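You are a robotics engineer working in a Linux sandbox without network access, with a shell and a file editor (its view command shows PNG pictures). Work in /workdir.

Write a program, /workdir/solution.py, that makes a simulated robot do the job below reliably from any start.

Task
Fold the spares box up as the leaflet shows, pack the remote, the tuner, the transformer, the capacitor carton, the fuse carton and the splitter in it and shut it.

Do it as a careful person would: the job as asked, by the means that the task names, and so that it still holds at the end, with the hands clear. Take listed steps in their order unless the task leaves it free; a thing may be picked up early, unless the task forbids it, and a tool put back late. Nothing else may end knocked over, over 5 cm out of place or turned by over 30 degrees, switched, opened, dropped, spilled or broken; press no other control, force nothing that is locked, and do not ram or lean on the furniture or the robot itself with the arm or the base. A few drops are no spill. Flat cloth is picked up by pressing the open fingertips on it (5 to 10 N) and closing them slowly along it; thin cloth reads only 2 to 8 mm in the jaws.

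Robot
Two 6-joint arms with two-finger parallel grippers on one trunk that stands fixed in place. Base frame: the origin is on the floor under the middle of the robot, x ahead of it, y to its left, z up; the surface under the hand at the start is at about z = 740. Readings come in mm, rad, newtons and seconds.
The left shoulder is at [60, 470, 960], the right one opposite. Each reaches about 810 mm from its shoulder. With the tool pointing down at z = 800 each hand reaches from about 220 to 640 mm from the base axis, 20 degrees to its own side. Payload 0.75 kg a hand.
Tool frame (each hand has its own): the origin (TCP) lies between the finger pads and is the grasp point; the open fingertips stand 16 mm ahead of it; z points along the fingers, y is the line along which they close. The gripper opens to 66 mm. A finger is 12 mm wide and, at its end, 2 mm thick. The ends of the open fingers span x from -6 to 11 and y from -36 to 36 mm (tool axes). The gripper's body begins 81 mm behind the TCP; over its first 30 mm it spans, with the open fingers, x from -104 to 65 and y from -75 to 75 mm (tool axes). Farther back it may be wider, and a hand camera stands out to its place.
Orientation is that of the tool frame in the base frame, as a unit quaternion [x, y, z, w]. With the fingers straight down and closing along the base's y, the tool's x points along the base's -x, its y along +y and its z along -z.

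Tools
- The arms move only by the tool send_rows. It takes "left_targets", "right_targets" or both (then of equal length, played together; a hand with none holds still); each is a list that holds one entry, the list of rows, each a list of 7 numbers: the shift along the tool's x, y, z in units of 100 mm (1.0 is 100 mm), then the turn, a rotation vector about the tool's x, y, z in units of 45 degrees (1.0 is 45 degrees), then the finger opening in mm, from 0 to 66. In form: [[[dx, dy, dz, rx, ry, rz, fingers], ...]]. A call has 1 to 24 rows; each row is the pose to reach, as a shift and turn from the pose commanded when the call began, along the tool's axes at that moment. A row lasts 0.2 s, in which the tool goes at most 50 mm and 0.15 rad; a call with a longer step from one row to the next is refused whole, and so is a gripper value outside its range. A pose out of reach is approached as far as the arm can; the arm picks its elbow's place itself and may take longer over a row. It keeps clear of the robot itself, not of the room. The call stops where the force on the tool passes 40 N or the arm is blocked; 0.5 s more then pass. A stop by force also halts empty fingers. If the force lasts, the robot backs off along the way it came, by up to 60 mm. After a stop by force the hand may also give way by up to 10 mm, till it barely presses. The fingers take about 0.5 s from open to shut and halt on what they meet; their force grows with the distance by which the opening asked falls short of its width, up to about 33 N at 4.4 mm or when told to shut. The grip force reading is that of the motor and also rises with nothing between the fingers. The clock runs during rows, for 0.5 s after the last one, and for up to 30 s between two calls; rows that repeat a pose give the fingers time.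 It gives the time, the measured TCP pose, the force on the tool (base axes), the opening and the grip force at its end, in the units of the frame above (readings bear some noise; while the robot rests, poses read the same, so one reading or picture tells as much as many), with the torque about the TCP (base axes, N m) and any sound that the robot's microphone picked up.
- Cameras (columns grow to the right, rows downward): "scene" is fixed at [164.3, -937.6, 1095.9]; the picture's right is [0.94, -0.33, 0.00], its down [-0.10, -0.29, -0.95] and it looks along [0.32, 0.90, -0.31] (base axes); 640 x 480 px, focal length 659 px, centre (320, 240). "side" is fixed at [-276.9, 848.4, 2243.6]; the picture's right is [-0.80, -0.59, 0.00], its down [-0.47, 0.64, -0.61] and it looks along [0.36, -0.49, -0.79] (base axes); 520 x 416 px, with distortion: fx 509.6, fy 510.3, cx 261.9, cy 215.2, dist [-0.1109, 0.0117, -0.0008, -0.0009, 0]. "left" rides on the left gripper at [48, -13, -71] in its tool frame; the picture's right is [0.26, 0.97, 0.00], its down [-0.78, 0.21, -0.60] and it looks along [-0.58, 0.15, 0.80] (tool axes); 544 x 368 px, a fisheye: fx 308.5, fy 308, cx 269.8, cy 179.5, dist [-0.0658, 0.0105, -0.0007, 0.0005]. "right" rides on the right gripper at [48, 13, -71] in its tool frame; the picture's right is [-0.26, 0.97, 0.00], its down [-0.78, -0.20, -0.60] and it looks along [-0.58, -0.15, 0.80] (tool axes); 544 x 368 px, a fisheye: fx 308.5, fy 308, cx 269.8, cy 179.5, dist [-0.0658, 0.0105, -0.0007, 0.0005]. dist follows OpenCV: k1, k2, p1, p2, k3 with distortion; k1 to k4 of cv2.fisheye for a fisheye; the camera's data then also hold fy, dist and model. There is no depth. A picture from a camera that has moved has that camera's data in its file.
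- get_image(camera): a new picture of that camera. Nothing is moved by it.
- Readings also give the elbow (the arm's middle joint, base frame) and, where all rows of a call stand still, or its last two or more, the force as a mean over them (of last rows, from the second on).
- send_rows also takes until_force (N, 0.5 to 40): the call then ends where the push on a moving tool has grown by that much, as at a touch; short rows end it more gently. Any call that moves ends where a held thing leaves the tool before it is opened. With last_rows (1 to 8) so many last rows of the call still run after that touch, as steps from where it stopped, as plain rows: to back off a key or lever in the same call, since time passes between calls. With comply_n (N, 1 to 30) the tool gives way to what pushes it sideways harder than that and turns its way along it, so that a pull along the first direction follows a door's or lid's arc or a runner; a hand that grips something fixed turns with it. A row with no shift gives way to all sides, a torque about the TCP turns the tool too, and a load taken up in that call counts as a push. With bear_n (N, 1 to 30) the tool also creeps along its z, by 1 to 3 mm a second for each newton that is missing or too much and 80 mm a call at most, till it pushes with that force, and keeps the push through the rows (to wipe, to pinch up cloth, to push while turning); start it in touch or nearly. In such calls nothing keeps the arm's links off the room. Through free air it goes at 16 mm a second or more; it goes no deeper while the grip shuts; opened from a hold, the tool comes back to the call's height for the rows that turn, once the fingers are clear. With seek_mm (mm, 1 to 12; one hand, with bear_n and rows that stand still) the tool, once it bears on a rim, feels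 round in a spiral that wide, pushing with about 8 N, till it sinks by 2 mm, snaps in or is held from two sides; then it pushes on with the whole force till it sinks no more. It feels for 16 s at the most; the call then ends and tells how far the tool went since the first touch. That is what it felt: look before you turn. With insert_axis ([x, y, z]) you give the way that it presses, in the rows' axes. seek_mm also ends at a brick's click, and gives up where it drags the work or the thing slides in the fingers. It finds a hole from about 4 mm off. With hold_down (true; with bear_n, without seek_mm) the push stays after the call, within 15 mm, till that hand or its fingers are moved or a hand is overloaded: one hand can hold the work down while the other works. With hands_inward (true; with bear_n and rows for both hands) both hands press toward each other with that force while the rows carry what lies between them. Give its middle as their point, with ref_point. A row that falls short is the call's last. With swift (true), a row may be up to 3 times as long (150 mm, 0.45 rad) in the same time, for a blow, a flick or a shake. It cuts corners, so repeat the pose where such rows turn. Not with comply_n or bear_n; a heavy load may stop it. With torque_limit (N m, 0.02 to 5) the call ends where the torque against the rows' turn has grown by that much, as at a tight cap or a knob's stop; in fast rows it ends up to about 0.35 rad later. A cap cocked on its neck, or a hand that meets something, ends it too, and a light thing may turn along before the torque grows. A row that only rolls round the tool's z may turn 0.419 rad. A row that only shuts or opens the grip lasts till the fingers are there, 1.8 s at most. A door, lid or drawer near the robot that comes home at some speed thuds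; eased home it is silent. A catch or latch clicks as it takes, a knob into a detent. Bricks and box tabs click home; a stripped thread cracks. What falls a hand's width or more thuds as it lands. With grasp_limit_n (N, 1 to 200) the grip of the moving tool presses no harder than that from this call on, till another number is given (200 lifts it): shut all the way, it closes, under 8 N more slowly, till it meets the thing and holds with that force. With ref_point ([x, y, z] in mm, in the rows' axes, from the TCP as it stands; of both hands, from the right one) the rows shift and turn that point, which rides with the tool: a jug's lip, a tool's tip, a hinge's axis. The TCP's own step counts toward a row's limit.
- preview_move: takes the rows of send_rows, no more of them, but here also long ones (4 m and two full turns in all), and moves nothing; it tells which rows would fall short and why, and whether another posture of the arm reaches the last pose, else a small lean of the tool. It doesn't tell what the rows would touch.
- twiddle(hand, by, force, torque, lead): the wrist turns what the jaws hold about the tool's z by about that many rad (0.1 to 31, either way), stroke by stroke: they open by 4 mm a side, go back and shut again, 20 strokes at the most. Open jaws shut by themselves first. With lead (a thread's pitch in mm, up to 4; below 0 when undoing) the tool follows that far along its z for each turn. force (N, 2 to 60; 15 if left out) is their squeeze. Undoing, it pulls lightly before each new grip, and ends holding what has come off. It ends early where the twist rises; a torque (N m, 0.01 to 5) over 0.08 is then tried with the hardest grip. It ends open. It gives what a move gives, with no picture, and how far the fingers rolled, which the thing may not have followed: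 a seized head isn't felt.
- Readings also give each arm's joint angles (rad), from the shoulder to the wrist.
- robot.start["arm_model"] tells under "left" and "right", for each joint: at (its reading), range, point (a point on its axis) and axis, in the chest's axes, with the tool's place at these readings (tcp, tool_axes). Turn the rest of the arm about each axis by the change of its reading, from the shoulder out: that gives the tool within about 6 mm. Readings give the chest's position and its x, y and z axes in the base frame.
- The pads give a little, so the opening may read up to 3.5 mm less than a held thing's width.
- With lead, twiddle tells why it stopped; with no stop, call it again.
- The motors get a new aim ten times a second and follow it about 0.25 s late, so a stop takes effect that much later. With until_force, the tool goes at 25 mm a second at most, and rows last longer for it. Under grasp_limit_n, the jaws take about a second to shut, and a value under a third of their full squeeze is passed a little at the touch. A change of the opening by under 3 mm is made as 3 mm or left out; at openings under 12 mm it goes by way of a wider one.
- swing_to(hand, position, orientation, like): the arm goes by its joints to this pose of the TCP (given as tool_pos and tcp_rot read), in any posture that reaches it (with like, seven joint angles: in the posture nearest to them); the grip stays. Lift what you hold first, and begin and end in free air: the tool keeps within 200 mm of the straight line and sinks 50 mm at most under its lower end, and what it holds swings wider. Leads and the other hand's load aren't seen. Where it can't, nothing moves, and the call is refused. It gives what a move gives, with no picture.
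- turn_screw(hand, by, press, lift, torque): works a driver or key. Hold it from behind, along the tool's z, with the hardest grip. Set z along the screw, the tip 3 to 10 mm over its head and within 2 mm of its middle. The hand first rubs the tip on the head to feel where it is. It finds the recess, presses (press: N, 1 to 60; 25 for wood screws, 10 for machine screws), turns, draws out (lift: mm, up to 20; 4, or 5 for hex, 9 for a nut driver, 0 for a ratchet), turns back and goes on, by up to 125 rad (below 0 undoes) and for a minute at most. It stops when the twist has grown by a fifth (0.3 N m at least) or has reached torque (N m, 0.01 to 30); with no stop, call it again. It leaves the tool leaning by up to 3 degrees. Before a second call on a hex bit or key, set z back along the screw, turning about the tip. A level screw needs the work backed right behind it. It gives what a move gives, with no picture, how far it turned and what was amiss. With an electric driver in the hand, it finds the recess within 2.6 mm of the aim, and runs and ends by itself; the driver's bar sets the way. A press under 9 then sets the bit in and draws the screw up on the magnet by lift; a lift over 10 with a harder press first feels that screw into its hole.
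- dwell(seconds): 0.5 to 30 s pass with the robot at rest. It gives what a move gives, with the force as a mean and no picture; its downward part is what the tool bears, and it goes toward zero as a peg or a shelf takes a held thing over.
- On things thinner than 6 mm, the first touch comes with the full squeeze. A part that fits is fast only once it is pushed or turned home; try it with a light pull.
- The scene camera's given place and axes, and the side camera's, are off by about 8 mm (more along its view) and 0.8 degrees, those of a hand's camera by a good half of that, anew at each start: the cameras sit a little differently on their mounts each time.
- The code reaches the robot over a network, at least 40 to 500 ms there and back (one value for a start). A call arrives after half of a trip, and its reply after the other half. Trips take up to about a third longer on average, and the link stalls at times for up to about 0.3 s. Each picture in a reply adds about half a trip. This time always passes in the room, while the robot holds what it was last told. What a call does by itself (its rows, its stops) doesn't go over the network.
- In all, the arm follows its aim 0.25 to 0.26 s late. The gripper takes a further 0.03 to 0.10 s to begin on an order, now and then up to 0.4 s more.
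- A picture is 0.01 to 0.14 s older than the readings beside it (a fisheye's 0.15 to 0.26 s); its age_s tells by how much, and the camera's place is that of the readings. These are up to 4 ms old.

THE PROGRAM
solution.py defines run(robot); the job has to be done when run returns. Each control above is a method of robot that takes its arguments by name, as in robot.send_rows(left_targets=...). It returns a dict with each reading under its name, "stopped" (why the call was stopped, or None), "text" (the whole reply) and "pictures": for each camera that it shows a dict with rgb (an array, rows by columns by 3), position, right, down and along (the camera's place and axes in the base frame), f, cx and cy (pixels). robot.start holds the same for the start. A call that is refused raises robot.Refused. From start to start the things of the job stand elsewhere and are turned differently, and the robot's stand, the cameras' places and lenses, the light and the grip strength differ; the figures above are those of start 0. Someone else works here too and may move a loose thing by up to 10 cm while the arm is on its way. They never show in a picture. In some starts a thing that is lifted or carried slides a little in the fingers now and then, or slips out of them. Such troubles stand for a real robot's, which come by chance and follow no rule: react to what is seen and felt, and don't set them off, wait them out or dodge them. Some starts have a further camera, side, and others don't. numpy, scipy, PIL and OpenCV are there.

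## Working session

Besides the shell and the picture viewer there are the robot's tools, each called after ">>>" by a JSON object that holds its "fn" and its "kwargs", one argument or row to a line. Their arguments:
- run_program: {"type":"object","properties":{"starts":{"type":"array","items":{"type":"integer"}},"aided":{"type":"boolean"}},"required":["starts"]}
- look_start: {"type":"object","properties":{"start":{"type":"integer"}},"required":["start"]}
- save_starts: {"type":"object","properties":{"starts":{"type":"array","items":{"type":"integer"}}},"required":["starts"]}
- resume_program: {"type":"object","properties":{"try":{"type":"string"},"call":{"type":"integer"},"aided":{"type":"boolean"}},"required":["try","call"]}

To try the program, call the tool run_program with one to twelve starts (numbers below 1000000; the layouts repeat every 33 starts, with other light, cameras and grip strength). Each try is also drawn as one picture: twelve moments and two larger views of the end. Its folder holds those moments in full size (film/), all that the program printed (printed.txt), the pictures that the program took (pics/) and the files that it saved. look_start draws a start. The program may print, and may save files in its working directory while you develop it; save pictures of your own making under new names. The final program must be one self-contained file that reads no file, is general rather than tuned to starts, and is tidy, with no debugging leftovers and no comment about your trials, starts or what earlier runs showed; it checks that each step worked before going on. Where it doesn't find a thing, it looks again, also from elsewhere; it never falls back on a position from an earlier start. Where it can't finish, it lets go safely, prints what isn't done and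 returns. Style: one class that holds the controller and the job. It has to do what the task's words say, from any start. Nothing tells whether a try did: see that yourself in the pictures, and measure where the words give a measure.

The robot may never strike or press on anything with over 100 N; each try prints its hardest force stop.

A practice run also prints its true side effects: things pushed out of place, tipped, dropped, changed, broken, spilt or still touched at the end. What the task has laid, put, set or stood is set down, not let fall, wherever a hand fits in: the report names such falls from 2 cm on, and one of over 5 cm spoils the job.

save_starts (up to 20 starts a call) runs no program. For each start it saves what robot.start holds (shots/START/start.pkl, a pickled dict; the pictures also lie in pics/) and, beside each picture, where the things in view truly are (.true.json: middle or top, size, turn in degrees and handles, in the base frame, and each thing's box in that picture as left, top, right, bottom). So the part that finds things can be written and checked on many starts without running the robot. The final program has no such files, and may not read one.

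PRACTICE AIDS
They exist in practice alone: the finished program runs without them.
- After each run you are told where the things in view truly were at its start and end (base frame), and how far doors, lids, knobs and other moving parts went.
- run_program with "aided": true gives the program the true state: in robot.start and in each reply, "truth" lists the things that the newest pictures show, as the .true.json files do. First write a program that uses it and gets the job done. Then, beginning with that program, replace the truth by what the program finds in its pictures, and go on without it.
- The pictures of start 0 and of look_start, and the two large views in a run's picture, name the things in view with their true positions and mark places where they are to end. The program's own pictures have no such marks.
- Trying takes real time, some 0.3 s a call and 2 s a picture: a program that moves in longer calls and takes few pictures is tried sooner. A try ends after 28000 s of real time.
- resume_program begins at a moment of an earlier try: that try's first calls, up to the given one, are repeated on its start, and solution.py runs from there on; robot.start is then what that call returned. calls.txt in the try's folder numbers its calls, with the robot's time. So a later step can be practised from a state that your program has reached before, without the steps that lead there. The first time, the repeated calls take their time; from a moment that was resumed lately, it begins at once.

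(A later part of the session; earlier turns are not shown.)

```bash
cd /workdir; cat src/d_map.py src/h_spares.py
```

```text
    # ------------------------------------------------------------ seeing the bench and the spares

    def seen(self, views, points):
        """For each point, the shares of the views that show mat and a thing there, and its mean tint."""
        kinds, tint = [], 0
        for view in views:
            pixels = project(view, points, *self.camera(view))
            kinds.append(pick(view.kind, pixels))
            tint += pick(view.tint, pixels) * (kinds[-1] != UNSEEN)[..., None]
        count = np.maximum((np.array(kinds) != UNSEEN).sum(0), 1)
        return *((np.array(kinds) == kind).sum(0) / count for kind in (MAT, THING)), tint / count[..., None]

    def chart(self, views):
        """Finds the mat's borders and the leaflet, and from them how high things may stand all over the bench."""
        mat, thing, tint = self.seen(views, BENCH)
        x, y = BENCH[..., 0], BENCH[..., 1]
        mat = cv2.morphologyEx(np.uint8(mat > 0.6), cv2.MORPH_OPEN, np.ones((7, 7))) > 0
        self.near, self.right, self.left = x[mat].min(), y[mat].min(), y[mat].max()
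        self.free = (x > max(self.near, 185)) & (x < 720) & (y > self.right) & (y < self.left)
        paper = ((thing > 0.8) & (np.linalg.norm(tint[..., :2] - GREY[:2], axis=2) < 0.15) & (tint[..., 2] > 0.25)
                 & (x > 480) & (y > self.right + 40) & (y < self.left - 40))
        outlines = cv2.findContours(np.uint8(paper), cv2.RETR_EXTERNAL, cv2.CHAIN_APPROX_SIMPLE)[0]
        if not outlines:
            raise Trouble('the leaflet is nowhere to be seen')
        leaflet = cv2.fillConvexPoly(np.uint8(x * 0), cv2.convexHull(max(outlines, key=cv2.contourArea)), 1) > 0
        self.free &= cv2.dilate(np.uint8(leaflet), np.ones((5, 5))) == 0
        self.foot = np.where(leaflet, x, np.inf).min(0)
        heights = np.max([(x - self.foot) * 1.75, 93 * (x < 188), 92 * (y < self.right - 40),
                          np.maximum(115, (x - 520) * 1.75) * (y > self.left + 50)], axis=0)
        self.obstacles = (BENCH + heights[..., None] * Z)[::2, ::2][(heights[::2, ::2] > 0) & (heights[::2, ::2] < 280)]

    def spot(self, name, views, points):
        """Where among a grid of points a spare lies, as x, y and the direction of its length, or None."""
        spare, step = SPARES[name], points[1, 0, 0] - points[0, 0, 0]
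        _, low, _ = self.seen(views, points + 3 * Z)
        _, high, tint = self.seen(views, points + (spare.height - 3) * Z)
        free = self.charted(self.free, points)
        solid = cv2.morphologyEx(np.float32(np.minimum(low, high)) ** 2 * free, cv2.MORPH_CLOSE,
                                 np.ones((int(6 / step) * 2 + 1,) * 2))
        sums = cv2.GaussianBlur(np.float32(np.dstack([tint * solid[..., None], solid])), (0, 0), 11 / step) + 1e-3
        colour = sums[..., :3] / sums[..., 3:] - GREY
        colour[..., :2] /= np.linalg.norm(colour[..., :2], axis=2, keepdims=True) + 0.1
        likeness = np.minimum(2.5 * sums[..., 3], 1) - np.linalg.norm(colour - spare.colour, axis=2)
        solid += 0.4 * (1 - free)
        seed = points.reshape(-1, 3)[likeness.argmax()]
        nearby = np.linalg.norm(points - seed, axis=2) < spare.length / 2 + 12
        offsets, fits = grid(*[np.arange(-72, 73, step)] * 2), []
        for turn in range(-90, 90, 3):
            inside = within(offsets, 0, 0, turn, spare.length, spare.width)
            around = within(offsets, 0, 0, turn, spare.length + 12, spare.width + 12) & ~inside
            score = cv2.filter2D(solid, -1, inside / inside.sum() - around / around.sum())[nearby]
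            fits.append((score.max(), *points[nearby][score.argmax(), :2], turn))
        return np.array(max(fits)[1:]) if likeness.max() > 0.45 and max(fits)[0] > 0.25 else None

    @staticmethod
    def charted(chart, points):
        """The entries of a chart of the bench under points."""
        return pick(np.float32(chart), (points - BENCH[0, 0])[..., 1::-1] / CELL)

    # ------------------------------------------------------------ moving the spares

    def hop(self, hand, goal):
        """Goes up, across and down to a waypoint, high enough to clear the box."""
        start = self.aim[hand]
        rim = folded_rim(self.state)[0]
        below = np.linalg.norm(rim[:, None, :2] - np.linspace(start.p, goal.p)[:, :2], axis=2).min(1) < 100
        height = max(rim[below, 2].max(initial=0) + 35, TABLE + 65)
        for w in (start, goal):
            if w.p[2] < height or w is start:
                self.travel({hand: self.airborne(hand, raised(w, max(height - w.p[2], 0)))}, 35)
        self.travel({hand: goal}, 35)

    def withdraw(self, *hands):
        for hand in hands:
            self.hop(hand, way((360, 340 * SIDE[hand], TABLE + 220), down(hand, 30), 66))

    def top_of(self, name, pose, share=1):
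        """Points all over a spare's top at pose, or over that share of its length and width."""
        spare = SPARES[name]
        points = grid(*(np.linspace(-size, size, size // 6) * share / 2 for size in spare[:2])).reshape(-1, 3)
        return points @ rot(Z, pose[2]).T + [*pose[:2], spare.height]

    def holding(self, hand, pose, pitch, grip, obstacles):
        """The cost and waypoint of the best way to have the jaws round a spare at pose, pitched along its length.
        Out of reach, the cost is over 1000."""
        options = [(np.linalg.norm(pose[:2] - shoulder(hand)[:2]) + 1000, way((*pose[:2], TABLE), down(hand), grip))]
        for roll, flip in product(range(-18, 19, 6), (0, 180)):
            R = rot(Z, pose[2] + flip) @ rot(X, roll) @ rot(Y, pitch) @ down(hand)
            waypoint = way((*pose[:2], TABLE + 4 + (grip * abs(sin(roll)) + 10 * abs(sin(pitch))) / 2), R, grip)
            q = self.solve(hand, waypoint)
            if q is not None and q[1] < 1.15 and q[2] > 0.5 and q[4] > 0.25 and abs(q[5]) < 2.8:
                cramped = bumps(waypoint, obstacles) + 4 * max(self.margin + 5 - clearance(hand, q), 0)
                options.append((cramped + abs(pitch) / 3 + abs(roll) + abs(q[5]), waypoint))
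        return min(options, key=lambda option: option[0])

    def plan(self, name, target):
        """The cost, hand, grasp and release with which a spare is best moved to target."""
        options, spare = [], SPARES[name]
        fixed = np.vstack([self.obstacles, folded_rim(self.state)[0] - 15 * Z])
        crowded = np.vstack([fixed, *(self.top_of(other, self.spares[other]) for other in SPARES if other != name)])
        for across, width in ((0, spare.width), (90, spare.length))[:1 + (spare.length <= 56)]:
            for hand, pitch in product(SIDE, range(-40, 41, 10)):
                more, release = self.holding(hand, target + across * Z, pitch, width + 8, fixed)
                for grip in (min(width + 22, 66), width + 10):
                    cost, grasp = self.holding(hand, self.spares[name] + across * Z, pitch, grip, crowded)
                    options.append((cost + more + across / 3 + (width + 22 - grip) / 2, hand, grasp, release))
        return min(options, key=lambda option: option[0])

    def seek(self, name):
        """Looks all over the mat for a spare."""
        self.withdraw(*SIDE)
        pose = self.spot(name, [self.view(*shot) for hand in SIDE for shot in self.tour(hand, OVERVIEW)], BENCH)
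        if pose is None:
            raise Trouble(f'the {name} is nowhere to be seen')
        self.spares[name] = pose

    def inspect(self, name, hand, R):
        """Looks closely for a spare round the place where it was last seen, and tells whether it still lies there."""
        x, y, _ = self.spares[name]
        above = way([x, y, TABLE + 150] + 25 * R[:, 0] * [1, 1, 0], R, 66, at=(0, 0, 0))
        self.hop(hand, self.airborne(hand, above))
        views = [self.view(*shot) for shot in self.snap(hand)]
        pose = self.spot(name, views, grid(*(centre + np.arange(-150, 151, 2) for centre in (x, y))))
        if pose is None:
            self.seek(name)
            return False
        self.spares[name] = pose
        return np.hypot(pose[0] - x, pose[1] - y) < 25

    def lower(self, hand, waypoint):
        """Comes down on a waypoint step by step, and gives it at the height where something holds the hand up."""
        self.move({hand: raised(waypoint, 38)}, 15, trim=True)
        for height in (25, 12, 0):
            self.move({hand: raised(waypoint, height)}, 7)
            lag = self.tip(hand)[2] - self.aim[hand].p[2]
            if lag > 6:
                return raised(waypoint, height + lag)
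        return waypoint

    def convey(self, name, hand, grasp, release, floor):
        """Takes a spare at grasp and sets it down at release, on a floor of that height."""
        def holds():
            if self.opening(hand) < 12:
                raise Trouble(f'the {name} is not in the fingers')

        self.travel({hand: self.airborne(hand, raised(grasp, 60))})
        self.move({hand: self.lower(hand, grasp)._replace(grip=0)}, hold=4)
        holds()
        self.loaded = True
        self.move({hand: raised(self.aim[hand], 35)}, 15)
        holds()
        self.hop(hand, raised(release, 60)._replace(grip=0))
        holds()
        release = self.lower(hand, raised(release, floor - 1)._replace(grip=0))
        holds()
        self.loaded = False
        self.move({hand: raised(release, 1)._replace(grip=min(self.opening(hand) + 10, 66))}, hold=3)
        self.move({hand: raised(self.aim[hand], 63)}, 15)

    def transfer(self, name, choose, floor):
        """Moves a spare to the pose that choose() gives. If it is missed or slips out of the fingers, it is looked
        for and taken anew."""
        found, hand = False, None
        for _ in range(12):
            target = np.array(choose())
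            last, (cost, hand, grasp, release) = hand, self.plan(name, target)
            self.trace(name, cost, hand)  # DEV
            if hand != last:
                self.withdraw(*SIDE)
            if not found:
                found = self.inspect(name, hand, grasp.R)
                continue
            if cost > 100:
                break
            try:
                self.convey(name, hand, grasp, release, floor)
            except Trouble:
                self.loaded = False
                self.wait(1)
                if self.aim[hand].grip == 0 and self.opening(hand) >= 12:
                    with suppress(Trouble):
                        self.hop(hand, raised(grasp, 60)._replace(grip=0))
                        self.lower(hand, grasp._replace(grip=0))
                self.spares[name][:2], found = self.tip(hand)[:2], False
                self.let_go(hand)
            else:
                self.spares[name] = target
                return self.withdraw(hand)
        raise Trouble(f'the {name} cannot be taken')

    def footprint(self, name, margin):
        spare = SPARES[name]
        return within(BENCH, *self.spares[name], spare.length + 2 * margin, spare.width + 2 * margin)

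    def needed(self, goals):
        """The part of the bench that the blank sweeps on its way to the goals, and the fingers need there."""
        flat = np.r_[self.state[:POSE.stop], np.zeros(len(HINGE))]
        zone = np.zeros(BENCH.shape[:2], np.uint8)
        fingers = np.array([(x, y, 0) for x, y in mirrored([(30, -245), (165, -160), (195, 0), (165, 160)])])
        for goal in goals:
            for flat[POSE] in np.linspace(flat[POSE], goal, 9):
                points = folded_rim(flat)[0]
                if (flat[POSE] == goal).all():
                    points = np.vstack([points, fingers + [*goal[:2], 0]])
                cv2.fillConvexPoly(zone, cv2.convexHull(np.int32((points - BENCH[0, 0])[:, 1::-1] / CELL)), 1)
        return zone > 0

    def parking(self, name, zone):
        """A near pose outside zone at which a spare has room round it and is easy to take."""
        spare, (x, y, _) = SPARES[name], self.spares[name]
        room = self.free & ~zone & (BENCH[..., 0] > 235) & (BENCH[..., 0] < self.foot - 30)
        for other in SPARES.keys() - {name}:
            room &= ~self.footprint(other, 22)
        stretch = np.linalg.norm((BENCH - shoulder('left' if y > -60 else 'right'))[..., :2], axis=2)
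        cost = np.linalg.norm(BENCH[..., :2] - (x, y), axis=2) / 50 + np.maximum(stretch - 560, 0) / 10
        options = []
        for turn in range(0, 180, 30):
            shape = within(grid(*[np.arange(-88, 89, CELL)] * 2), 0, 0, turn, spare.length + 28, spare.width + 28)
            fitting = np.where(cv2.erode(np.uint8(room), np.uint8(shape)), cost, np.inf)
            pose = *BENCH.reshape(-1, 3)[fitting.argmin(), :2], turn
            options.append((fitting.min() + self.plan(name, pose)[0], pose))
        if min(options)[0] == np.inf:
            raise Trouble(f'there is no room to lay the {name} aside')
        return min(options)[1]

    def clear(self):
        """Lays the spares elsewhere that are in the way of the folding or hard to reach."""
        zone = self.needed([self.places[place] for place in ('first crease', 'near work', 'far work')])
        for name in SPARES:
            if (self.footprint(name, 8) & zone).any() or self.plan(name, self.spares[name])[0] > 25:
                self.transfer(name, lambda: self.parking(name, zone), 0)
        self.look()

    def pack(self, name):
        """Lays a spare in its place in the tray, till a look shows that something covers the card there."""
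        for _ in range(3):
            place = np.r_[self.based(way((*SPARES[name].place, 0), np.eye(3), 0)).p[:2], self.state[POSE][2]]
            self.attempt(self.transfer, name, lambda: place, CARD)
            mat, thing, _ = self.seen(self.look(), self.top_of(name, place, 0.8) + CARD * Z)
            self.trace('covered', (mat + thing).mean())  # DEV
            if (mat + thing).mean() > 0.3:
                return
        raise Trouble(f'the {name} is not in the box')
```

```bash
cd /workdir; cat src/e_work.py src/f_tray.py
```

```text
    # ------------------------------------------------------------ working on the box

    def angle(self, panel):
        return self.state[HINGE[panel]]

    def based(self, waypoint):
        """A waypoint of the box frame in the base frame."""
        x, y, turn = self.state[POSE]
        R = rot(Z, turn)
        return waypoint._replace(p=R @ waypoint.p + [x, y, TABLE], R=R @ waypoint.R, push=R @ waypoint.push)

    def boxed(self, point):
        """A point of the base frame in the box frame."""
        x, y, turn = self.state[POSE]
        return (point - [x, y, TABLE]) @ rot(Z, turn)

    def work(self, paths, speed=25, **options):
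        """As move(), in the box frame."""
        self.move({hand: list(map(self.based, path if isinstance(path, list) else [path]))
                   for hand, path in paths.items()}, speed, **options)

    def land(self, ways):
        """Comes down on waypoints from above."""
        self.travel({hand: self.based(raised(w, max(90 - w.p[2], 50))) for hand, w in ways.items()})
        self.work({hand: raised(w, 13) for hand, w in ways.items()}, trim=True)
        self.work(ways, 5)

    def pull(self, ways, goal):
        """Takes the box along to goal with the fingers that are on it; they pull the harder the more they lag."""
        ways = {hand: w._replace(p=np.r_[self.boxed(self.tip(hand))[:2], w.p[2]]) for hand, w in ways.items()}
        paths = {hand: [] for hand in ways}
        for self.state[POSE] in np.linspace(self.state[POSE], goal, 5)[1:]:
            for hand in ways:
                paths[hand].append(self.based(ways[hand]))
        self.move(paths, 10, 2.5)
        for _ in range(4):
            lags = {hand: (self.aim[hand].p - self.tip(hand)) * [1, 1, 0] for hand in ways}
            if max(map(np.linalg.norm, lags.values())) < 4:
                break
            self.move({hand: self.aim[hand]._replace(push=self.aim[hand].push + 0.3 * lags[hand]) for hand in ways})

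    def drag(self, goal):
        """Drags the box with a fingertip on each of its flat ends."""
        x, _, turn = self.state[POSE]
        tips = {}
        for hand, y in (('left', 298), ('right', -175)):
            tip = pin(hand, np.clip((400 - x + y * sin(turn)) / cos(turn), -80, 80), y, 7, 15, -6)
            tips[hand] = tip._replace(R=rot(Z, -turn) @ tip.R)
        self.land(tips)
        self.pull(tips, goal)
        self.lift(*SIDE)

    def carry(self, goal):
        """Slides the tray by its front wall."""
        grasp = way((0, -88.3, 24), down('right'), 40)
        self.land({'right': grasp})
        self.work({'right': grasp._replace(grip=0)}, hold=3)
        self.pull({'right': grasp._replace(grip=0)}, goal)
        self.work({'right': grasp}, hold=3)
        self.lift('right')

    def settle(self, goal):
        """Brings the box to x, y and turn unless it lies there."""
        for _ in range(4):
            if (abs(self.state[POSE] - goal) < (8, 15, 5)).all():
                break
            (self.carry if self.angle('front wall') > 80 else self.drag)(goal)
            self.look()

    def bend(self, hand, holder, path, groups, force, limit, slack=2.5):
        """Follows path(angle, force) through groups of angles, with a force that grows to limit while the finger
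        lags. The other hand pushes back on the box, and its drift tells how far the box has slid. Gives the force."""
        other = OTHER[hand]
        holder = self.aim[other]._replace(push=self.based(holder).push)
        offset = self.state[POSE][:2] - self.tip(other)[:2]
        for angles in groups:
            for attempt in range(4):
                ways = [self.based(path(angle, force)) for angle in angles[-1 if attempt else 0:]]
                holds = [holder._replace(push=holder.push - w.push * [1, 1, 0]) for w in ways]
                self.move({hand: ways, other: holds}, 10)
                self.state[POSE][:2] = self.tip(other)[:2] + offset
                goal = self.based(path(angles[-1], 1))
                lag, spent = goal.push @ (goal.p - self.tip(hand)), force >= limit
                force = np.clip(force + 0.8 * lag / (goal.push ** 2 @ GIVE), 0, limit)
                self.trace(angles[-1], lag, force)  # DEV
                if lag < slack or spent:
                    break
        return force

    # ------------------------------------------------------------ folding the tray

    def crease_first(self):
        """Gives the near side a first bend: it is held down while the blank is lifted by its far edge."""
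        hinge, R = np.array([-116.5, 0, CARD / 2]), down('right', 90, 36, -5)

        def edge(angle, squeeze=8, press=0, gap=0):
            tilt = rot(Y, -angle)
            return way(hinge + tilt @ [281 + gap, -20, -CARD / 2], rot(Y, -angle / 2) @ R, 66,
                       tilt @ [-squeeze, 0, -press], jaw(R, 1))

        holder = pin('left', -129, -20, 20, 20, -12)
        self.land({'left': holder, 'right': edge(0, 0, 4, 6)})
        self.work({'right': [edge(0, 0, 4), edge(0, 8, 4)]}, 4)
        self.work({'right': [edge(angle) for angle in (0, 1, 3, *range(6, 43, 6))], 'left': holder}, 35)
        self.wait(5)
        self.peek()  # DEV
        self.work({'right': [edge(angle, 3 + angle / 9) for angle in (36, 30, 24, 18, 12, 8, 4)],
                   'left': [holder._replace(push=-force * Z) for force in (16, 12, 8, 5, 3)]}, 35)
        self.work({'right': edge(3, 0, gap=12)}, 8)
        self.lift(*SIDE)

    def crease(self, panel, top):
        """Gives a flat panel a first bend: it is held down while the box is tilted to top by its near side."""
        _, away, distance, _ = PANELS[panel]
        hand = 'right' if away[1] > 0 else 'left'
        hinge, R = away * distance + Z * CARD / 2, down(hand, 90, 45 if away[1] else 38)
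        grasp = np.array([-116.5 - 24 * cos(self.angle('near side')), 25 * SIDE[hand], 24])

        def wall(angle, grip=0):
            tilt = rot(np.cross(away, Z), -angle)
            return way(hinge + tilt @ (grasp - hinge), tilt @ R, grip)

        x, y, _ = away * (distance + 20.5) + (20 * X if away[1] else -30 * Y)
        self.land({hand: wall(0, 40), OTHER[hand]: pin(OTHER[hand], x, y, 18, 35)})
        self.work({hand: wall(0)}, hold=3)
        path = [wall(angle) for angle in np.linspace(0, top, 5)]
        self.work({hand: path}, 15)
        self.wait(4)
        self.lift(OTHER[hand])
        self.work({hand: path[::-1]}, 15)
        self.work({hand: wall(0, 30)}, hold=2)
        self.lift(hand)

    def fold_side(self, sx):
        """Hooks a finger under a side and bends it far over, so that it springs back to upright."""
        hand, floor, y = ('right', 2, -50) if sx > 0 else ('left', 4, 50)

        def arc(angle, force=0):
            R = down(hand, 90, 35, -4.5) if sx > 0 else down(
                hand, 90, np.interp(angle, [55, 95], [10, 20]), np.interp(angle, [20, 45], [-1.5, 4.5]))
            along, inward = np.array([[sx * cos(angle), 0, sin(angle)], [-sx * sin(angle), 0, cos(angle)]])
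            p = np.array([sx * 116.5, y, CARD / 2]) - inward * CARD / 2
            if angle > 100:
                push = force * unit(inward - Z * np.interp(angle, [125, 145], [0, 1]))
                return way(p + 37 * along, R, 66, push, jaw(R, sx))
            p += 48 * along
            depth = min(np.interp(angle, [60, 100], [16, 11]), p[2] - floor)
            return way(p - depth * np.array([0.17 * sx, 0, 1]), R, 66, -force * sx * X, jaw(R, sx))

        holder, first = pin(OTHER[hand], 0, -1.3 * y, 22), self.angle(NAME[sx] + ' side')
        self.land({hand: arc(0)._replace(p=np.array([sx * (123 + 48 * cos(first)), y, floor])), OTHER[hand]: holder})
        rise = [(first, first, first + 10, first + 20, first + 28), *after(first + 30, (55, 70), (85, 95), (108, 120))]
        force = self.bend(hand, holder, arc, [*rise, (135,)], 6, 12)
        self.bend(hand, holder, arc, [(150,)] * 9, force + 3, 22, 1)
        self.work({hand: [arc(130), arc(110), arc(95), arc(95)._replace(p=np.array([sx * 135, y, 45]))],
                   OTHER[hand]: holder._replace(push=-15 * Z)}, 12)
        self.lift(*SIDE)

    def fold_ear(self, sx, sy):
        """Sweeps an ear far round into the tray, so that it springs back to square."""
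        hand, top = ('left', 155) if sy > 0 else ('right', 150)
        hinge = np.array([sx * 116.5, sy * 88.3, 0])

        def arc(angle, force=0, gap=0):
            lean = np.interp(angle, [-45, 0, 90], [40, 35, 20]) if sx > 0 else 15
            R = (rot(Y, sx * np.interp(angle, [-30, 30, 130], [2 - 2 * sx, 4, -4]))
                 @ down(hand, 90 - sx * max(angle, 0) / 4) @ rot(Y, -lean))
            at = jaw(R, sx, 0)
            along, outward = np.array([[-sx * sin(angle), sy * cos(angle), 0], [sx * cos(angle), sy * sin(angle), 0]])
            p = hinge + (44.5 - 1.5 * sy) * along + (14 + 9 * abs(sin(angle))) * Z
            finger = (FINGER * [1, np.sign(at[1]), 1] - at) @ R.T + p
            p += outward * (CARD / 2 + gap - ((finger - hinge) @ outward)[finger[:, 2] <= 40].min())
            return way(p, R, 66, -force * outward, at)

        holder, first = pin(OTHER[hand], -25 * sx, -70 * sy, 18), min(self.angle(ear(sx, sy)) - 7, 50)
        self.land({hand: arc(first, gap=8), OTHER[hand]: holder})
        sweep = [(*np.arange(first, 45, 15), max(first, 45)), (60, 75, 90, 105), (120, 135), (top,)]
        self.bend(hand, holder, arc, sweep, 1.5, 4)
        self.wait(3)
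        self.work({hand: [arc(top - 20), arc(top - 45), arc(top - 70), raised(arc(top - 70, gap=4), 60)]}, 12)
        self.lift(OTHER[hand])

    def square_sides(self):
        """Pushes both sides upright."""
        def sides(x, force=0):
            R = {hand: down(hand, 90, 15, -5 * (hand == 'left')) for hand in SIDE}
            return {hand: way((-s * x, 30 * s, 30), R[hand], 66, (s * force, 0, 0), jaw(R[hand], -s))
                    for hand, s in SIDE.items()}

        self.land(sides(138))
        self.work(sides(116, 3), 6, hold=3)
        self.work(sides(135))
        self.lift(*SIDE)

    def roll_front(self):
        """Raises the front wall, rolls its inner wall over the ears and locks that."""
        def arc(wall, roll, grip, lean, radius, force, gap=0):
            top, along, outward = (rot(X, -angle) @ -Y
                                   for angle in (wall + min(0.8 * roll, 90), wall + roll, wall + roll - 90))
            p = [0, -91.6, CARD / 2] + rot(X, -wall) @ Y * -48.1 + 6.6 * top + radius * along
            return way(p + (CARD / 2 + gap) * outward, down('right', 0, lean), grip, -force * outward,
                       (4.4, grip / 2 + 2.1 * (wall + roll < 180), 16))

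        def over(roll, force):
            grip, lean = np.interp(roll, [90, 120, 135, 150], [54, 46, 38, 29]), np.interp(roll, [90, 150], [25, 2])
            return arc(90, roll, grip, lean, np.interp(roll, [40, 150], [35, 30]), force)

        def finger(y, z, lean, grip):
            return way((0, y, z), down('right', 0, lean), grip, at=(4.4, -grip / 2, 16))

        holder, rolled = pin('left', 0, 50, 22, 35), self.angle('wall top') + self.angle('inner wall')
        if rolled < 40:
            start, rise = finger(-208, 8, 35, 0), [
                finger(-181, 6, 35, 0), *(arc(wall, 5, 0, 35, 33, 1, 4) for wall in (25, 40, 55, 70)),
                *(arc(70 + 4 * i, 5 + i, 11 * i, 35 - 2 * i, 34, 1 + 0.6 * i, 2) for i in range(1, 6))]
        else:
            start, rise = finger(-140, 28, 45, 66), [finger(-97, 33, 40, 66)]
        self.land({'left': holder, 'right': start})
        self.work({'right': rise}, 12)
        self.bend('right', holder, over, after(min(rolled, 130), (15, 30), (45, 60), (75, 90), (105, 120), (135, 150)),
                  5, 14)
        self.work({'left': holder, 'right': [finger(-96, 20, 0, 22), finger(-98, 8, 0, 24)]}, 4, hold=2)
        self.lock_front()
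        self.lift(*SIDE)

    def lock_front(self):
        """Pinches the rolled front wall and rocks it, which lifts the tabs over the base and drops them into their
        slots. If they have not both clicked then, it presses on the wall's top."""
        def pinch(lean, grip=0):
            return way((0, -88.3, 11), down('right', 0, lean), grip, -3 * Z)

        self.clicks = 0
        self.work({'right': pinch(0)}, hold=3)
        for lean in (8, 11, 14, 17, 20):
            self.work({'right': pinch(lean if self.opening('right') > 11 else 5)}, turn=2.3, hold=3)
            self.work({'right': pinch(-8)}, turn=2.3, hold=3)
            if self.clicks >= 2:
                break
        closed = self.opening('right') <= 11
        self.work({'right': pinch(0, 40)}, hold=3)
        for force in (12, 20):
            if closed and self.clicks < 2:
                self.lift('right')
                self.land({'right': way((0, -87, 50), down('right', 90), 50, -force * Z)})
                self.wait(1)
```

```bash
cd /workdir; cat src/g_lid.py src/z_run.py; cat wrap.py; cat sol_dev.py; cat lg; cat t_id.py t_id2.py
```

```text
    # ------------------------------------------------------------ folding and shutting the lid

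    @staticmethod
    def under_lid(angle, radius, lean, force=0, gap=0):
        """The left fingertips on the lid's outside, with back wall and lid together raised by angle."""
        hinge, along, inward = lid_frame(min(angle, 90), max(angle - 90, 0))
        p = hinge + radius * along - (CARD / 2 + gap) * inward
        return way(p, down('left', 90, lean), 0, force * inward, (0, 0, 16))

    def lid(self):
        return lid_frame(self.angle('back wall'), self.angle('lid'))

    def raise_lid(self):
        """Bends the back wall upright by the lid, and lets it spring back half way."""
        def arc(angle, radius, force=0, gap=0):
            return self.under_lid(angle, radius, np.interp(angle, [20, 60], [40, 55]), force, gap)

        hinge, along, _ = self.lid()
        _, y, z = hinge + 212 * along
        start = way((0, y + 20, max(z - 28, 8)), down('left', 90, 40), 0)
        self.land({'left': start, 'right': pin('right', 0, -10, 20)})
        self.work({'left': [start._replace(p=start.p - 34 * Y), arc(30, 198, gap=15), arc(45, 195, gap=4), arc(60, 190),
                            arc(75, 190), arc(90, 170, 1), arc(102, 160, 2)]}, 20)
        self.wait(10)
        self.work({'left': [arc(85, 175), arc(70, 190), arc(55, 195), arc(45, 200, gap=10), arc(45, 260, gap=20)]}, 20)
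        self.lift('right')

    def fold_by_grip(self, path, first, top, seconds):
        """Takes a panel at path(angle, grip, distance), bends it from first to top, and lets go of it where it
        springs back to."""
        self.travel({'left': self.based(path(first, 50, 85))})
        self.work({'left': path(first, 50, 0)}, 15, trim=True)
        self.work({'left': path(first, 0, 0)}, hold=3)
        self.work({'left': [path(angle, 0, 0) for angle in np.linspace(first, top, 9)]})
        self.wait(seconds)
        self.work({'left': [path(angle, 0, 0) for angle in np.linspace(top, 0.58 * top, 4)]})
        self.work({'left': path(0.58 * top, 26, 0)}, hold=2)
        self.work({'left': path(0.58 * top, 26, 95)})

    def wing_axes(self, sx, angle):
        """A wing's direction away from its hinge at this angle, and the axes of a hand that grips its corner."""
        _, along, inward = self.lid()
        outward = sx * X * cos(angle) + inward * sin(angle)
        return outward, axes(-along * cos(20) - outward * sin(20), np.cross(along, sx * outward))

    def fold_wing(self, sx):
        """Bends a wing over by its corner, as far as the finger between it and the lid allows."""
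        hinge, along, _ = self.lid()

        def corner(angle, grip, distance):
            outward, R = self.wing_axes(sx, angle)
            return way(hinge + (136 + distance) * along + 112 * sx * X + (27 + distance / 8) * outward, R, grip)

        self.land({'right': pin('right', 0, -10, 20)})
        self.fold_by_grip(corner, self.angle(NAME[sx] + ' wing'), 148, 5)
        self.lift('right')

    def pinch_wing(self, sx):
        """Pinches a wing that stands nearly square down on the lid, so that it springs back to a little over square.
        The hand rolls with the wing's edge till that slides on the finger; else the wing would jam in the jaws."""
        hinge, along, inward = self.lid()

        def astride(tilt, grip, gap=0, distance=0, x=79):
            R = self.wing_axes(sx, -tilt)[1]
            p = hinge + 125 * along + x * sx * X - (CARD / 2 + 5 * sin(tilt)) * inward
            return way(p + gap * R[:, 1] - distance * R[:, 2], R, grip, at=(4.4, grip / 2, 16))

        squeeze = (41, 66, 2), (41, 57), (34, 52), (25, 45), (15, 37), (5, 28), (0, 18)
        self.land({'right': pin('right', 0, -10, 20)})
        self.travel({'left': self.based(astride(25, 66, 8, 105, 90))})
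        self.work({'left': astride(25, 66, 8, 0, 90)}, 15, trim=True)
        self.work({'left': [astride(*step) for step in squeeze]}, 4, turn=4, hold=3)
        self.wait(5)
        self.peek()  # DEV
        self.work({'left': [astride(0, 26), astride(8, 36), astride(15, 50, 3), astride(20, 66, 9, 0, 88)]}, 4, turn=5)
        self.work({'left': astride(20, 66, 9, 105, 88)})
        self.lift('right')

    def fold_flap(self):
        hinge, along, inward = self.lid()

        def edge(angle, grip, distance):
            outward = along * cos(angle) + inward * sin(angle)
            p = hinge + 172.9 * along + (14 + 0.7 * distance) * outward - 30 * X
            return way(p, axes(-outward, np.cross(outward, X)), grip)

        self.fold_by_grip(edge, self.angle('flap'), 105, 4)

    def shut(self):
        """Lowers the lid, squeezes its flap in behind the front wall and presses it home."""
        def push(angle, force=0, gap=0):
            radius = np.interp(angle, [40, 80, 150, 157], [160, 152, 135, 90])
            return self.under_lid(angle, radius, np.interp(angle, [100, 150], [58, 52]), force, gap)

        def corner(slope, flap, force=0, gap=0):
            """The right fingers astride the flap's hinge, with the lid at slope and the flap bent by flap."""
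            hinge, along, inward = lid_frame(90, 90 - slope)
            hinge += 172.9 * along
            on_lid = hinge - np.interp(flap, [60, 100], [14, 24]) * along - inward * CARD / 2
            on_flap = hinge + rot(X, flap) @ (24 * along - inward * CARD / 2)
            R = axes(np.cross(on_lid - on_flap, X), on_lid - on_flap)
            return way((on_lid + on_flap) / 2 - gap * R[:, 2], R, np.linalg.norm(on_lid - on_flap),
                       1.4 * inward * (force > 0) - force * along)

        def back(y=93, z=38, force=0):
            return way((0, y, z), down('left', 90, 35), 0, -force * Y, TIP_INNER)

        def top(grip, y=-55.1, z=75.2, force=2):
            return way((0, y, z), down('right'), grip, -force * Z, (4.4, grip / 2, 16))

        first, flap = self.angle('back wall') + self.angle('lid'), np.clip(self.angle('flap'), 58, 76)
        behind = push(first, gap=25 + 0.8 * max(min(first, 90) - self.angle('back wall'), 0))
        self.travel({'left': self.based(behind._replace(p=behind.p + rot(X, min(first, 90)) @ Y * 100))})
        self.work({'left': [behind, push(first + 10)]}, 12, trim=True)
        self.work({'left': [push(angle, 1.5 * (angle > 90)) for angle in np.linspace(first + 10, 150, 8)]
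                   + [push(157, 3)]}, 8)
        self.peek()  # DEV
        if self.tip('left')[2] > self.aim['left'].p[2] + 14:
            self.work({'left': [push(angle, gap=15) for angle in (150, 130, 110, 90)] + [push(75, gap=40)]}, 15)
            raise Trouble('the wings do not go into the tray')
        self.travel({'right': self.based(corner(19, flap, gap=40))})
        self.work({'right': corner(19, flap, gap=12)}, 6, trim=True)
        self.work({'right': corner(19, flap + 4, 1)}, 5)
        self.work({'left': [push(157, gap=25), back(70, 110), back(120, 70), back(110)]}, 20)
        self.work({'left': back(force=1)}, 5, trim=True)
        for slope, flap, force in ((19, 80, 4), (18.5, 95, 6), (18, 110, 8), (14, 110, 8), (10, 105, 7)):
            self.work({'right': corner(slope, flap, force), 'left': back(force=force)}, 4, hold=2)
            self.peek()  # DEV
        grips = np.linspace(self.aim['right'].grip, 66, 5)
        self.work({'right': top(grips[0]), 'left': back(force=3)}, 4, turn=3.5)
        self.peek()  # DEV
        self.work({'right': [*map(top, grips[1:]), top(66, -60, 50.6, 8)]}, 3, hold=3)
        self.peek()  # DEV
        self.work({'right': top(66, -60, 62, 0), 'left': back(110)}, 3)
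        self.lift(*SIDE)

    # ------------------------------------------------------------ the job

    def find_all(self):
        """Finds the blank, the bench's surroundings and the spares, and chooses the places at which to work."""
        views = self.survey()
        if not self.calibrate(views):
            views = self.survey()
            if not self.calibrate(views):
                raise Trouble('the blank is nowhere to be seen')
        self.chart(views)
        for name in SPARES:
            self.spares[name] = self.spot(name, views, BENCH)
            if self.spares[name] is None:
                self.seek(name)
        foot = self.foot[abs(BENCH[0, :, 1] + 55) < 150].min()
        self.places = {'first crease': (min(np.clip(self.near + 155, 396, 410), foot - 190), -55, 0),
                       'far work': (min(384, foot - 190), -55, 0),
                       'near work': (np.clip(foot - 168, 396, 400), -55, 0),
                       'far wing': (350, -100, 0), 'near wing': (380, -80, -15),
                       'packing': (max(370, self.near + 140), -30, 0)}

    def fold(self, place, angles, slack, action, *arguments):
        """Does a step, with the box at place, till a look shows that no fold is short of its angle by more than
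        slack. After the last try half as much again will do."""
        for _ in range(3):
            if place is None or self.attempt(self.settle, self.places[place]):
                self.attempt(action, *arguments)
            self.look(angles)
            short, panel = max((angle - self.angle(panel), panel) for panel, angle in angles.items() if angle > 0)
            if short < slack:
                break
        if short > 1.5 * slack:
            raise Trouble(f'the {panel} does not stay as folded')

    def stand_up(self, panel, creasing, folding):
        """Creases a flat panel, so that a finger gets under it, and folds it up; both as fold() with these arguments.
        If it still lies flat after that, it is creased anew."""
        for _ in range(3):
            self.fold(*creasing)
            with suppress(Trouble):
                return self.fold(*folding)
            if self.angle(panel) > 25:
                break
        raise Trouble(f'the {panel} does not stay as folded')

    def steps(self):
        """The steps in their order: what each does, its method and that method's arguments."""
        def side(sx, place):
            return place, {NAME[sx] + ' side': 88, ear(sx, -1): -16, ear(sx, 1): -16}, 10, self.fold_side, sx

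        def flat(panel, top, folding):
            return self.stand_up, panel, (near, {panel: 15}, 7, self.crease, panel, top), folding

        fold, near, far = self.fold, 'near work', 'far work'
        steps = [('find the blank and the spares', self.find_all), ('make room', self.clear),
                 ('fold the near side', self.stand_up, 'near side',
                  ('first crease', {'near side': 13}, 6, self.crease_first), side(-1, near)),
                 ('fold the far side', *flat('far side', 36, side(1, far)))]
        for sx, place in ((1, far), (-1, near)):
            steps += [(f'fold the {ear(sx, sy)}', fold, place, {ear(sx, sy): 88}, 14, self.fold_ear, sx, sy)
                      for sy in (-1, 1)]
        steps += [('square the sides', fold, near, {'near side': 88, 'far side': 88}, 7, self.square_sides),
                  ('roll the front wall', *flat('front wall', 36, (
                      None, {'front wall': 90, 'wall top': 80, 'inner wall': 99}, 10, self.roll_front))),
                  ('raise the lid', *flat('back wall', 42, ('far wing', {'back wall': 41}, 10, self.raise_lid)))]
        for sx in (1, -1):
            wing = NAME[sx] + ' wing'
            steps += [(f'fold the {wing}', fold, wing, {wing: 84}, 14, self.fold_wing, sx),
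                      (f'pinch the {wing}', fold, wing, {wing: 92}, 7, self.pinch_wing, sx)]
        steps.append(('fold the flap', fold, 'packing', {'flap': 60}, 14, self.fold_flap))
        steps += [(f'pack the {name}', self.pack, name) for name in SPARES]
        return steps + [('shut the lid', fold, 'packing', {'back wall': 89, 'lid': 91, 'flap': 89}, 8, self.shut)]

    def run(self):
        steps = self.steps()
        for done, (_, method, *arguments) in enumerate(steps):
            try:
                method(*arguments)
            except Trouble as trouble:
                print(f'Stopped: {trouble}. Not done: {", ".join(step[0] for step in steps[done:])}.')
                with suppress(Trouble):
                    self.let_go(*SIDE)
                return
        print('The spares box is folded, packed and shut.')


def run(robot):
    Job(robot).run()
"""development wrapper: logs calls, truth and pictures; keeps the state for resuming"""
import sys,os,pickle,re,glob,traceback; sys.path.insert(0,'/workdir')
from job import *
import job
np.set_printoptions(precision=1,suppress=True,linewidth=250)
TN={'front wall':'fW','wall top':'Wt','inner wall':'iW','back wall':'bW','lid':'lid','flap':'flap'}
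def tname(n): return 'spares box '+n.replace('near','left').replace('far','right').replace('wing','lid wing').replace('flap','lid flap')
def short(n): return TN.get(n) or ''.join(w[0] for w in n.split())
def I(v): return '('+','.join('%d'%round(x) for x in np.ravel(v))+')'
class Tap:
    def __init__(s,r,d): s.r,s.d,s.start,s.Refused=r,d,r.start,r.Refused
    def __getattr__(s,name):
        def f(**kw):
            r=getattr(s.r,name)(**kw); s.d.n+=1; s.d.note(r)
            odd=[k+': '+str(r[k])[:110] for k in r if k not in s.d.keys and not re.search('mean force|allow a turn|stops so|taken',k)]
            if odd or r['stopped']: s.d.say('!!',(r['stopped'] or '')[:160],*odd)
            return r
        return f
def key(r): return '/workdir/st2/%.1f_%d.pkl'%(r['time_s'],round(sum(r['left_joint angles'])*20))
CUR=[None]
def _tr(s,*a): Exception.__init__(s,*a); CUR[0] and CUR[0].say('TROUBLE',*a)
Trouble.__init__=_tr
class Dev(Job):
    TRUE_HINGES=False; SCENE=True; loaded=False; clicks=0; margin=8
    def __init__(s,robot):
        CUR[0]=s
        s.f=open('log.txt','w'); s.n=0; s.truth={}; s.fresh={}; s.shots=[]; s.off=None; s.note(robot.start); s.t0=dict(s.truth); s.keys=set(robot.start); s.done=[]; s.tag=''; s.start0=robot.start
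        if robot.start['time_s']>0:
            t=robot.start['time_s']; c=[f for f in glob.glob('/workdir/st2/*.pkl') if abs(float(os.path.basename(f).split('_')[0])-t)<1.5]; L=[pickle.load(open(f,'rb')) for f in sorted(c,key=os.path.getmtime)[::-1]]
            s.read(robot.start); d=min(L,key=lambda d:round(sum(abs(d['joints'][h]-s.joints[h]).sum() for h in SIDE),2))
            s.__dict__.update(d); s.robot=Tap(robot,s); s.read(robot.start); s.say('resumed after',s.done[-1:],t)
        else: super().__init__(Tap(robot,s))
    def keep(s):
        s.wait(.5); os.makedirs('/workdir/st2',exist_ok=True)
        d={k:v for k,v in s.__dict__.items() if k not in('f','robot','shots','reply','start0')}
        if hasattr(s.robot.r,'swing_to'): pickle.dump(d,open(key(s.reply),'wb'))
        s.say('KEPT',s.tag,'t=%d'%s.reply['time_s'])
    def note(s,r):
        if 'truth' in r: s.fresh={t['name']:t for t in r['truth']}; s.truth.update(s.fresh)
    def say(s,*a): print(s.n,*a,file=s.f,flush=True)
    def trace(s,*a): s.say('TROUBLE' if isinstance(a[0],Trouble) else '   .',*[('%.1f'%x if isinstance(x,float) else x) for x in a])
    def snap(s,*hands):
        r=super().snap(*hands)
        for hand,q,c in r:
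            d=dict(c); d['rgb']=cv2.imencode('.png',c['rgb'])[1]
            s.shots.append(dict(n=s.n,hand=hand,q=q.copy(),c=d,truth=dict(s.fresh),state=s.state.copy(),tag=s.tag))
        return r
    def save(s): pickle.dump(dict(shots=s.shots,t0=s.t0,me={k:v for k,v in s.__dict__.items() if k not in('f','robot','shots','reply','start0')}),open('log.pkl','wb'))
    def tie(s):
        if 'spares box' in s.truth: t=s.truth['spares box']; s.off=(s.state[38]-t['yaw'],np.array(t['centre'][:2]),s.state[36:38].copy())
    def ours(s,t): a,c,o=s.off; return np.r_[rot(Z,a)[:2,:2]@(np.array(t['centre'][:2])-c)+o,t['yaw']+a]
    def local(s,p): return (p-[*s.state[36:38],TABLE])@rot(Z,s.state[38])
    def move(s,paths,*a,**k):
        super().move(paths,*a,**k)
        if not s.tag.startswith('find'): s.say('   m',*['%s %s e%s g%d'%(h[0],I(s.local(s.tip(h))),I((s.tip(h)-s.aim[h].p)@rot(Z,s.state[38])),s.reply[h+'_opening'])+(' SING' if s.joints[h][4]<.2 else '') for h in paths],*['F%s%s/%s'%(h[0],I(s.reply[h+'_wrist_force']),I(s.pred(h))) for h in SIDE if np.linalg.norm(s.reply[h+'_wrist_force'])>25])
    def pred(s,h):
        q=s.joints[h]; p,R,piv,d=forward(h,q); tau=STIFFNESS*(inverse(h,*s.command[h])-inverse(h,*led(h,q,0)))
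        return -np.linalg.solve(np.c_[np.cross(d,p-piv),d],tau)[:3]
    def scene(s):
        s.robot.get_image(camera='scene'); return s.fresh
    def peek(s):
        T=s.scene(); s.say('peek',*['%s=%.0f'%(short(n),T[tname(n)]['now']) for n in HINGE if tname(n) in T and abs(T[tname(n)]['now'])>1.5])
    def look(s,expected=(),**k):
        T=dict(s.scene()) if expected and s.SCENE else {}
        r=super().look(expected,**k)
        if s.off is None: return r
        T.update(s.shots[-1]['truth']); s.shots[-1]['expected']=dict(expected)
        s.shots[-1]['all']=dict(s.truth); s.shots[-1]['after']=s.state.copy(); o=[]
        for n,i in HINGE.items():
            t=T.get(tname(n))
            if t and (n in expected or abs(t['now']-s.state[i])>4): o.append('%s%s=%.0f/%.0f'%('*'*(n in expected),short(n),t['now'],s.state[i]))
            elif n in expected: o.append('*%s=?/%.0f'%(short(n),s.state[i]))
            if t and s.TRUE_HINGES: s.state[i]=t['now']
        s.say('LOOK',s.tag,'%.2f'%s.share,I(s.state[POSE]),'err',s.state[POSE]-s.ours(s.truth['spares box']),*o); return r
    def inspect(s,name,*a):
        r=super().inspect(name,*a)
        if name in s.truth and s.off: s.say('SEEN',name,I(s.spares[name]),'err',I(np.r_[(s.spares[name]-s.ours(s.truth[name]))[:2],((s.spares[name]-s.ours(s.truth[name]))[2]+90)%180-90]),r)
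        return r
    def go(s,last=None):
        try:
            for name,f,*a in s.steps():
                if name in s.done: continue
                s.tag=name; f(*a)
                if not s.done:
                    s.tie(); s.say('share %.2f'%s.share,I(s.state[POSE]),'mat',s.near,s.right,s.left,'far',s.places['far work'][0],*[k[:3]+(I(p) if p is not None else '?')+(' e%d'%np.hypot(*(p-s.ours(s.truth[k]))[:2]) if s.off and p is not None and k in s.truth else '') for k,p in s.spares.items()])
                s.done.append(name); s.keep()
                if name==last: break
            else: s.wait(10); s.peek(); s.say('FINISHED')
        except Exception as e: s.say('FAILED',s.tag,traceback.format_exc()[-600:] if not isinstance(e,Trouble) else e); s.scene()
        finally: s.save()
class Stress(Dev):
    """lets two spares go on their way into the tray, to practise the recovery"""
    trigger=None; victims=None
    def convey(s,name,hand,grasp,release,floor):
        if s.victims is None:
            s.rng=np.random.default_rng(int(abs(s.t0['spares box']['centre'][0]*7+s.t0['spares box']['centre'][1]))); s.victims=list(s.rng.choice(list(SPARES),2,replace=False))
        s.trigger=None
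        if floor and name in s.victims: s.victims.remove(name); s.trigger=(hand,release.p,s.rng.uniform(5,130),name)
        try: return super().convey(name,hand,grasp,release,floor)
        finally: s.trigger=None
    def send(s,rows):
        if s.loaded and s.trigger:
            hand,p,d,name=s.trigger; k=[i for i,r in enumerate(rows) if np.linalg.norm((r[hand][1].p-p)[:2])<d]
            if k:
                s.trigger=None; rows=rows[:k[0]+1]; c,w=rows[-1][hand]; s.loaded=False
                super().send(rows); super().send([{hand:(c,w._replace(grip=min(66,s.opening(hand)+8)))}]*3); super().send([{hand:(c,w)}]*4)
                s.scene(); t=s.truth.get(name); s.say('DROPPED',name,'from',I(s.local(s.tip(hand))),'to',t and I(np.r_[s.local(np.r_[s.ours(t)[:2],t['centre'][2]]),t['yaw']]))
                raise Trouble('injected')
        return super().send(rows)
import sys; sys.path.insert(0,'/workdir')
from wrap import *
def run(robot):
    d=Dev(robot); d.TRUE_HINGES=False
    d.go(last=None)
#!/bin/bash
d=runs/$1; [ -z "$1" ] && d=$(ls -d runs/* | tail -1); cut -c1-${W:-190} $d/log.txt | sed -E 's/ [a-zW]+=-?0(\.[0-9])?\b//g' | sed 's/\[ */[/g; s/  */ /g; s/\.0,/,/g'
# cache likeness and shape maps of all logged surveys and close-ups
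from load import *
from multiprocessing import Pool
import sys
cv2.setNumThreads(1)
def maps(j,name,views,points):
    spare, step = SPARES[name], points[1, 0, 0] - points[0, 0, 0]
    _, low, _ = j.seen(views, points + 3 * Z)
    _, high, tint = j.seen(views, points + (spare.height - 3) * Z)
    free = j.charted(j.free, points)
    solid = cv2.morphologyEx(np.float32(np.minimum(low, high)) ** 2 * free, cv2.MORPH_CLOSE, np.ones((int(6 / step) * 2 + 1,) * 2))
    sums = cv2.GaussianBlur(np.float32(np.dstack([tint * solid[..., None], solid])), (0, 0), 11 / step) + 1e-3
    colour = sums[..., :3] / sums[..., 3:] - GREY
    colour[..., :2] /= np.linalg.norm(colour[..., :2], axis=2, keepdims=True) + 0.1
    likeness = np.minimum(2.5 * sums[..., 3], 1) - np.linalg.norm(colour - spare.colour, axis=2)
    s0=solid.copy(); solid += 0.4 * (1 - free)
    offsets, S = grid(*[np.arange(-72, 73, step)] * 2), []
    for turn in range(-90, 90, 3):
        inside = within(offsets, 0, 0, turn, spare.length, spare.width)
        around = within(offsets, 0, 0, turn, spare.length + 12, spare.width + 12) & ~inside
        S.append(cv2.filter2D(solid, -1, inside / inside.sum() - around / around.sum()))
    S=np.array(S); return dict(like=np.float16(likeness),fit=np.float16(S.max(0)),turn=np.int8(S.argmax(0)*3-90),x=points[:,0,0],y=points[0,:,1],colour=np.float16(colour),solid=np.float16(s0))
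def one(run):
    try: j=load(run)
    except Exception as e: return []
    if getattr(j,'off',None) is None or len(j.shots)<19: return []
    j.margin=8; out=[]
    st=j.shots[18]['state']
    if len(st)!=STATE_SIZE: return []
    V=[j.V(i) for i in range(18)]; j.state=st.copy(); j.chart(V)
    T={}
    for sh in j.shots[:18][::-1]: T.update(sh['truth'])
    T.update(j.t0)
    for k in SPARES:
        if k in T: out.append(dict(maps(j,k,V,BENCH),run=run,name=k,kind='survey',true=j.ours(T[k]),others={o:j.ours(T[o]) for o in SPARES if o in T and o!=k}))
    for i,sh in enumerate(j.shots):
        if i<18 or sum(s['n']==sh['n'] for s in j.shots)>1: continue
        j.state=sh['state'].copy(); p,R=true_pose(sh['hand'],sh['q'],j.state[ARM[sh['hand']]])
        if p[2]>TABLE+175: continue
        c=p[:2]-25*R[:2,0]; near=[(np.hypot(*(j.ours(sh['truth'][k])[:2]-c)),k) for k in SPARES if k in sh['truth']]
        if not near: continue
        k=sh['tag'][9:] if sh['tag'].startswith('pack') else min(near)[1]
        if k not in sh['truth']: continue
        out.append(dict(maps(j,k,[j.V(i)],grid(*(x+np.arange(-150,151,2) for x in c))),run=run,name=k,kind='close',i=i,true=j.ours(sh['truth'][k]),z=sh['truth'][k]['centre'][2],others={o:j.ours(sh['truth'][o]) for o in SPARES if o in sh['truth'] and o!=k}))
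    return out
if __name__=='__main__':
    runs=[os.path.basename(r) for r in sorted(glob.glob('runs/05[27]_*')+glob.glob('runs/06*_*')) if os.path.exists(r+'/log.pkl')]
    with Pool(os.cpu_count()) as p: D=sum(p.map(one,runs),[])
    pickle.dump(D,open('id.pkl','wb')); print(len(runs),len(D))
import pickle,numpy as np,sys
from job import SPARES
D=pickle.load(open('id.pkl','rb'))
def ev(d,w,excl=0):
    G=np.stack(np.meshgrid(d['x'],d['y'],indexing='ij'),-1); r=np.linalg.norm(G-d['true'][:2],axis=2); L=SPARES[d['name']].length
    T=np.float32(d['like'])+w*np.float32(d['fit']); a=r<L/2; b=r>L/2+15
    if not a.any(): return None
    ia=np.where(a,T,-9).argmax(); ib=np.where(b,T,-9).argmax(); g=G.reshape(-1,2)
    who=min([(np.hypot(*(p[:2]-g[ib])),o) for o,p in d['others'].items()],default=(99,''))
    return T.flat[ia],T.flat[ib],d['like'].flat[ia],d['fit'].flat[ia],d['like'].flat[ib],d['fit'].flat[ib],(who[1][:3] if who[0]<45 else str(g[ib]))
for w in (0,.7,1.5):
    R=[(d,ev(d,w)) for d in D]; R=[(d,e) for d,e in R if e]
    for kind in ('survey','close'):
        K=sorted([(e[0]-e[1],d,e) for d,e in R if d['kind']==kind],key=lambda x:x[0])
        print('w',w,kind,len(K),'neg',sum(k[0]<0 for k in K),'<.15',sum(k[0]<.15 for k in K), 'true total p0,2,10', np.percentile([k[2][0] for k in K],[0,2,10]).round(2),'false p50,90,98',np.percentile([k[2][1] for k in K],[50,90,98]).round(2))
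        for m,d,e in K[:(5 if w!=.7 else 9)]: print('    %5.2f %s %s true %.2f/%.2f false %.2f/%.2f %s'%(m,d['run'],d['name'][:4],*e[2:]),d.get('i',''),d['true'][:2].round())
```

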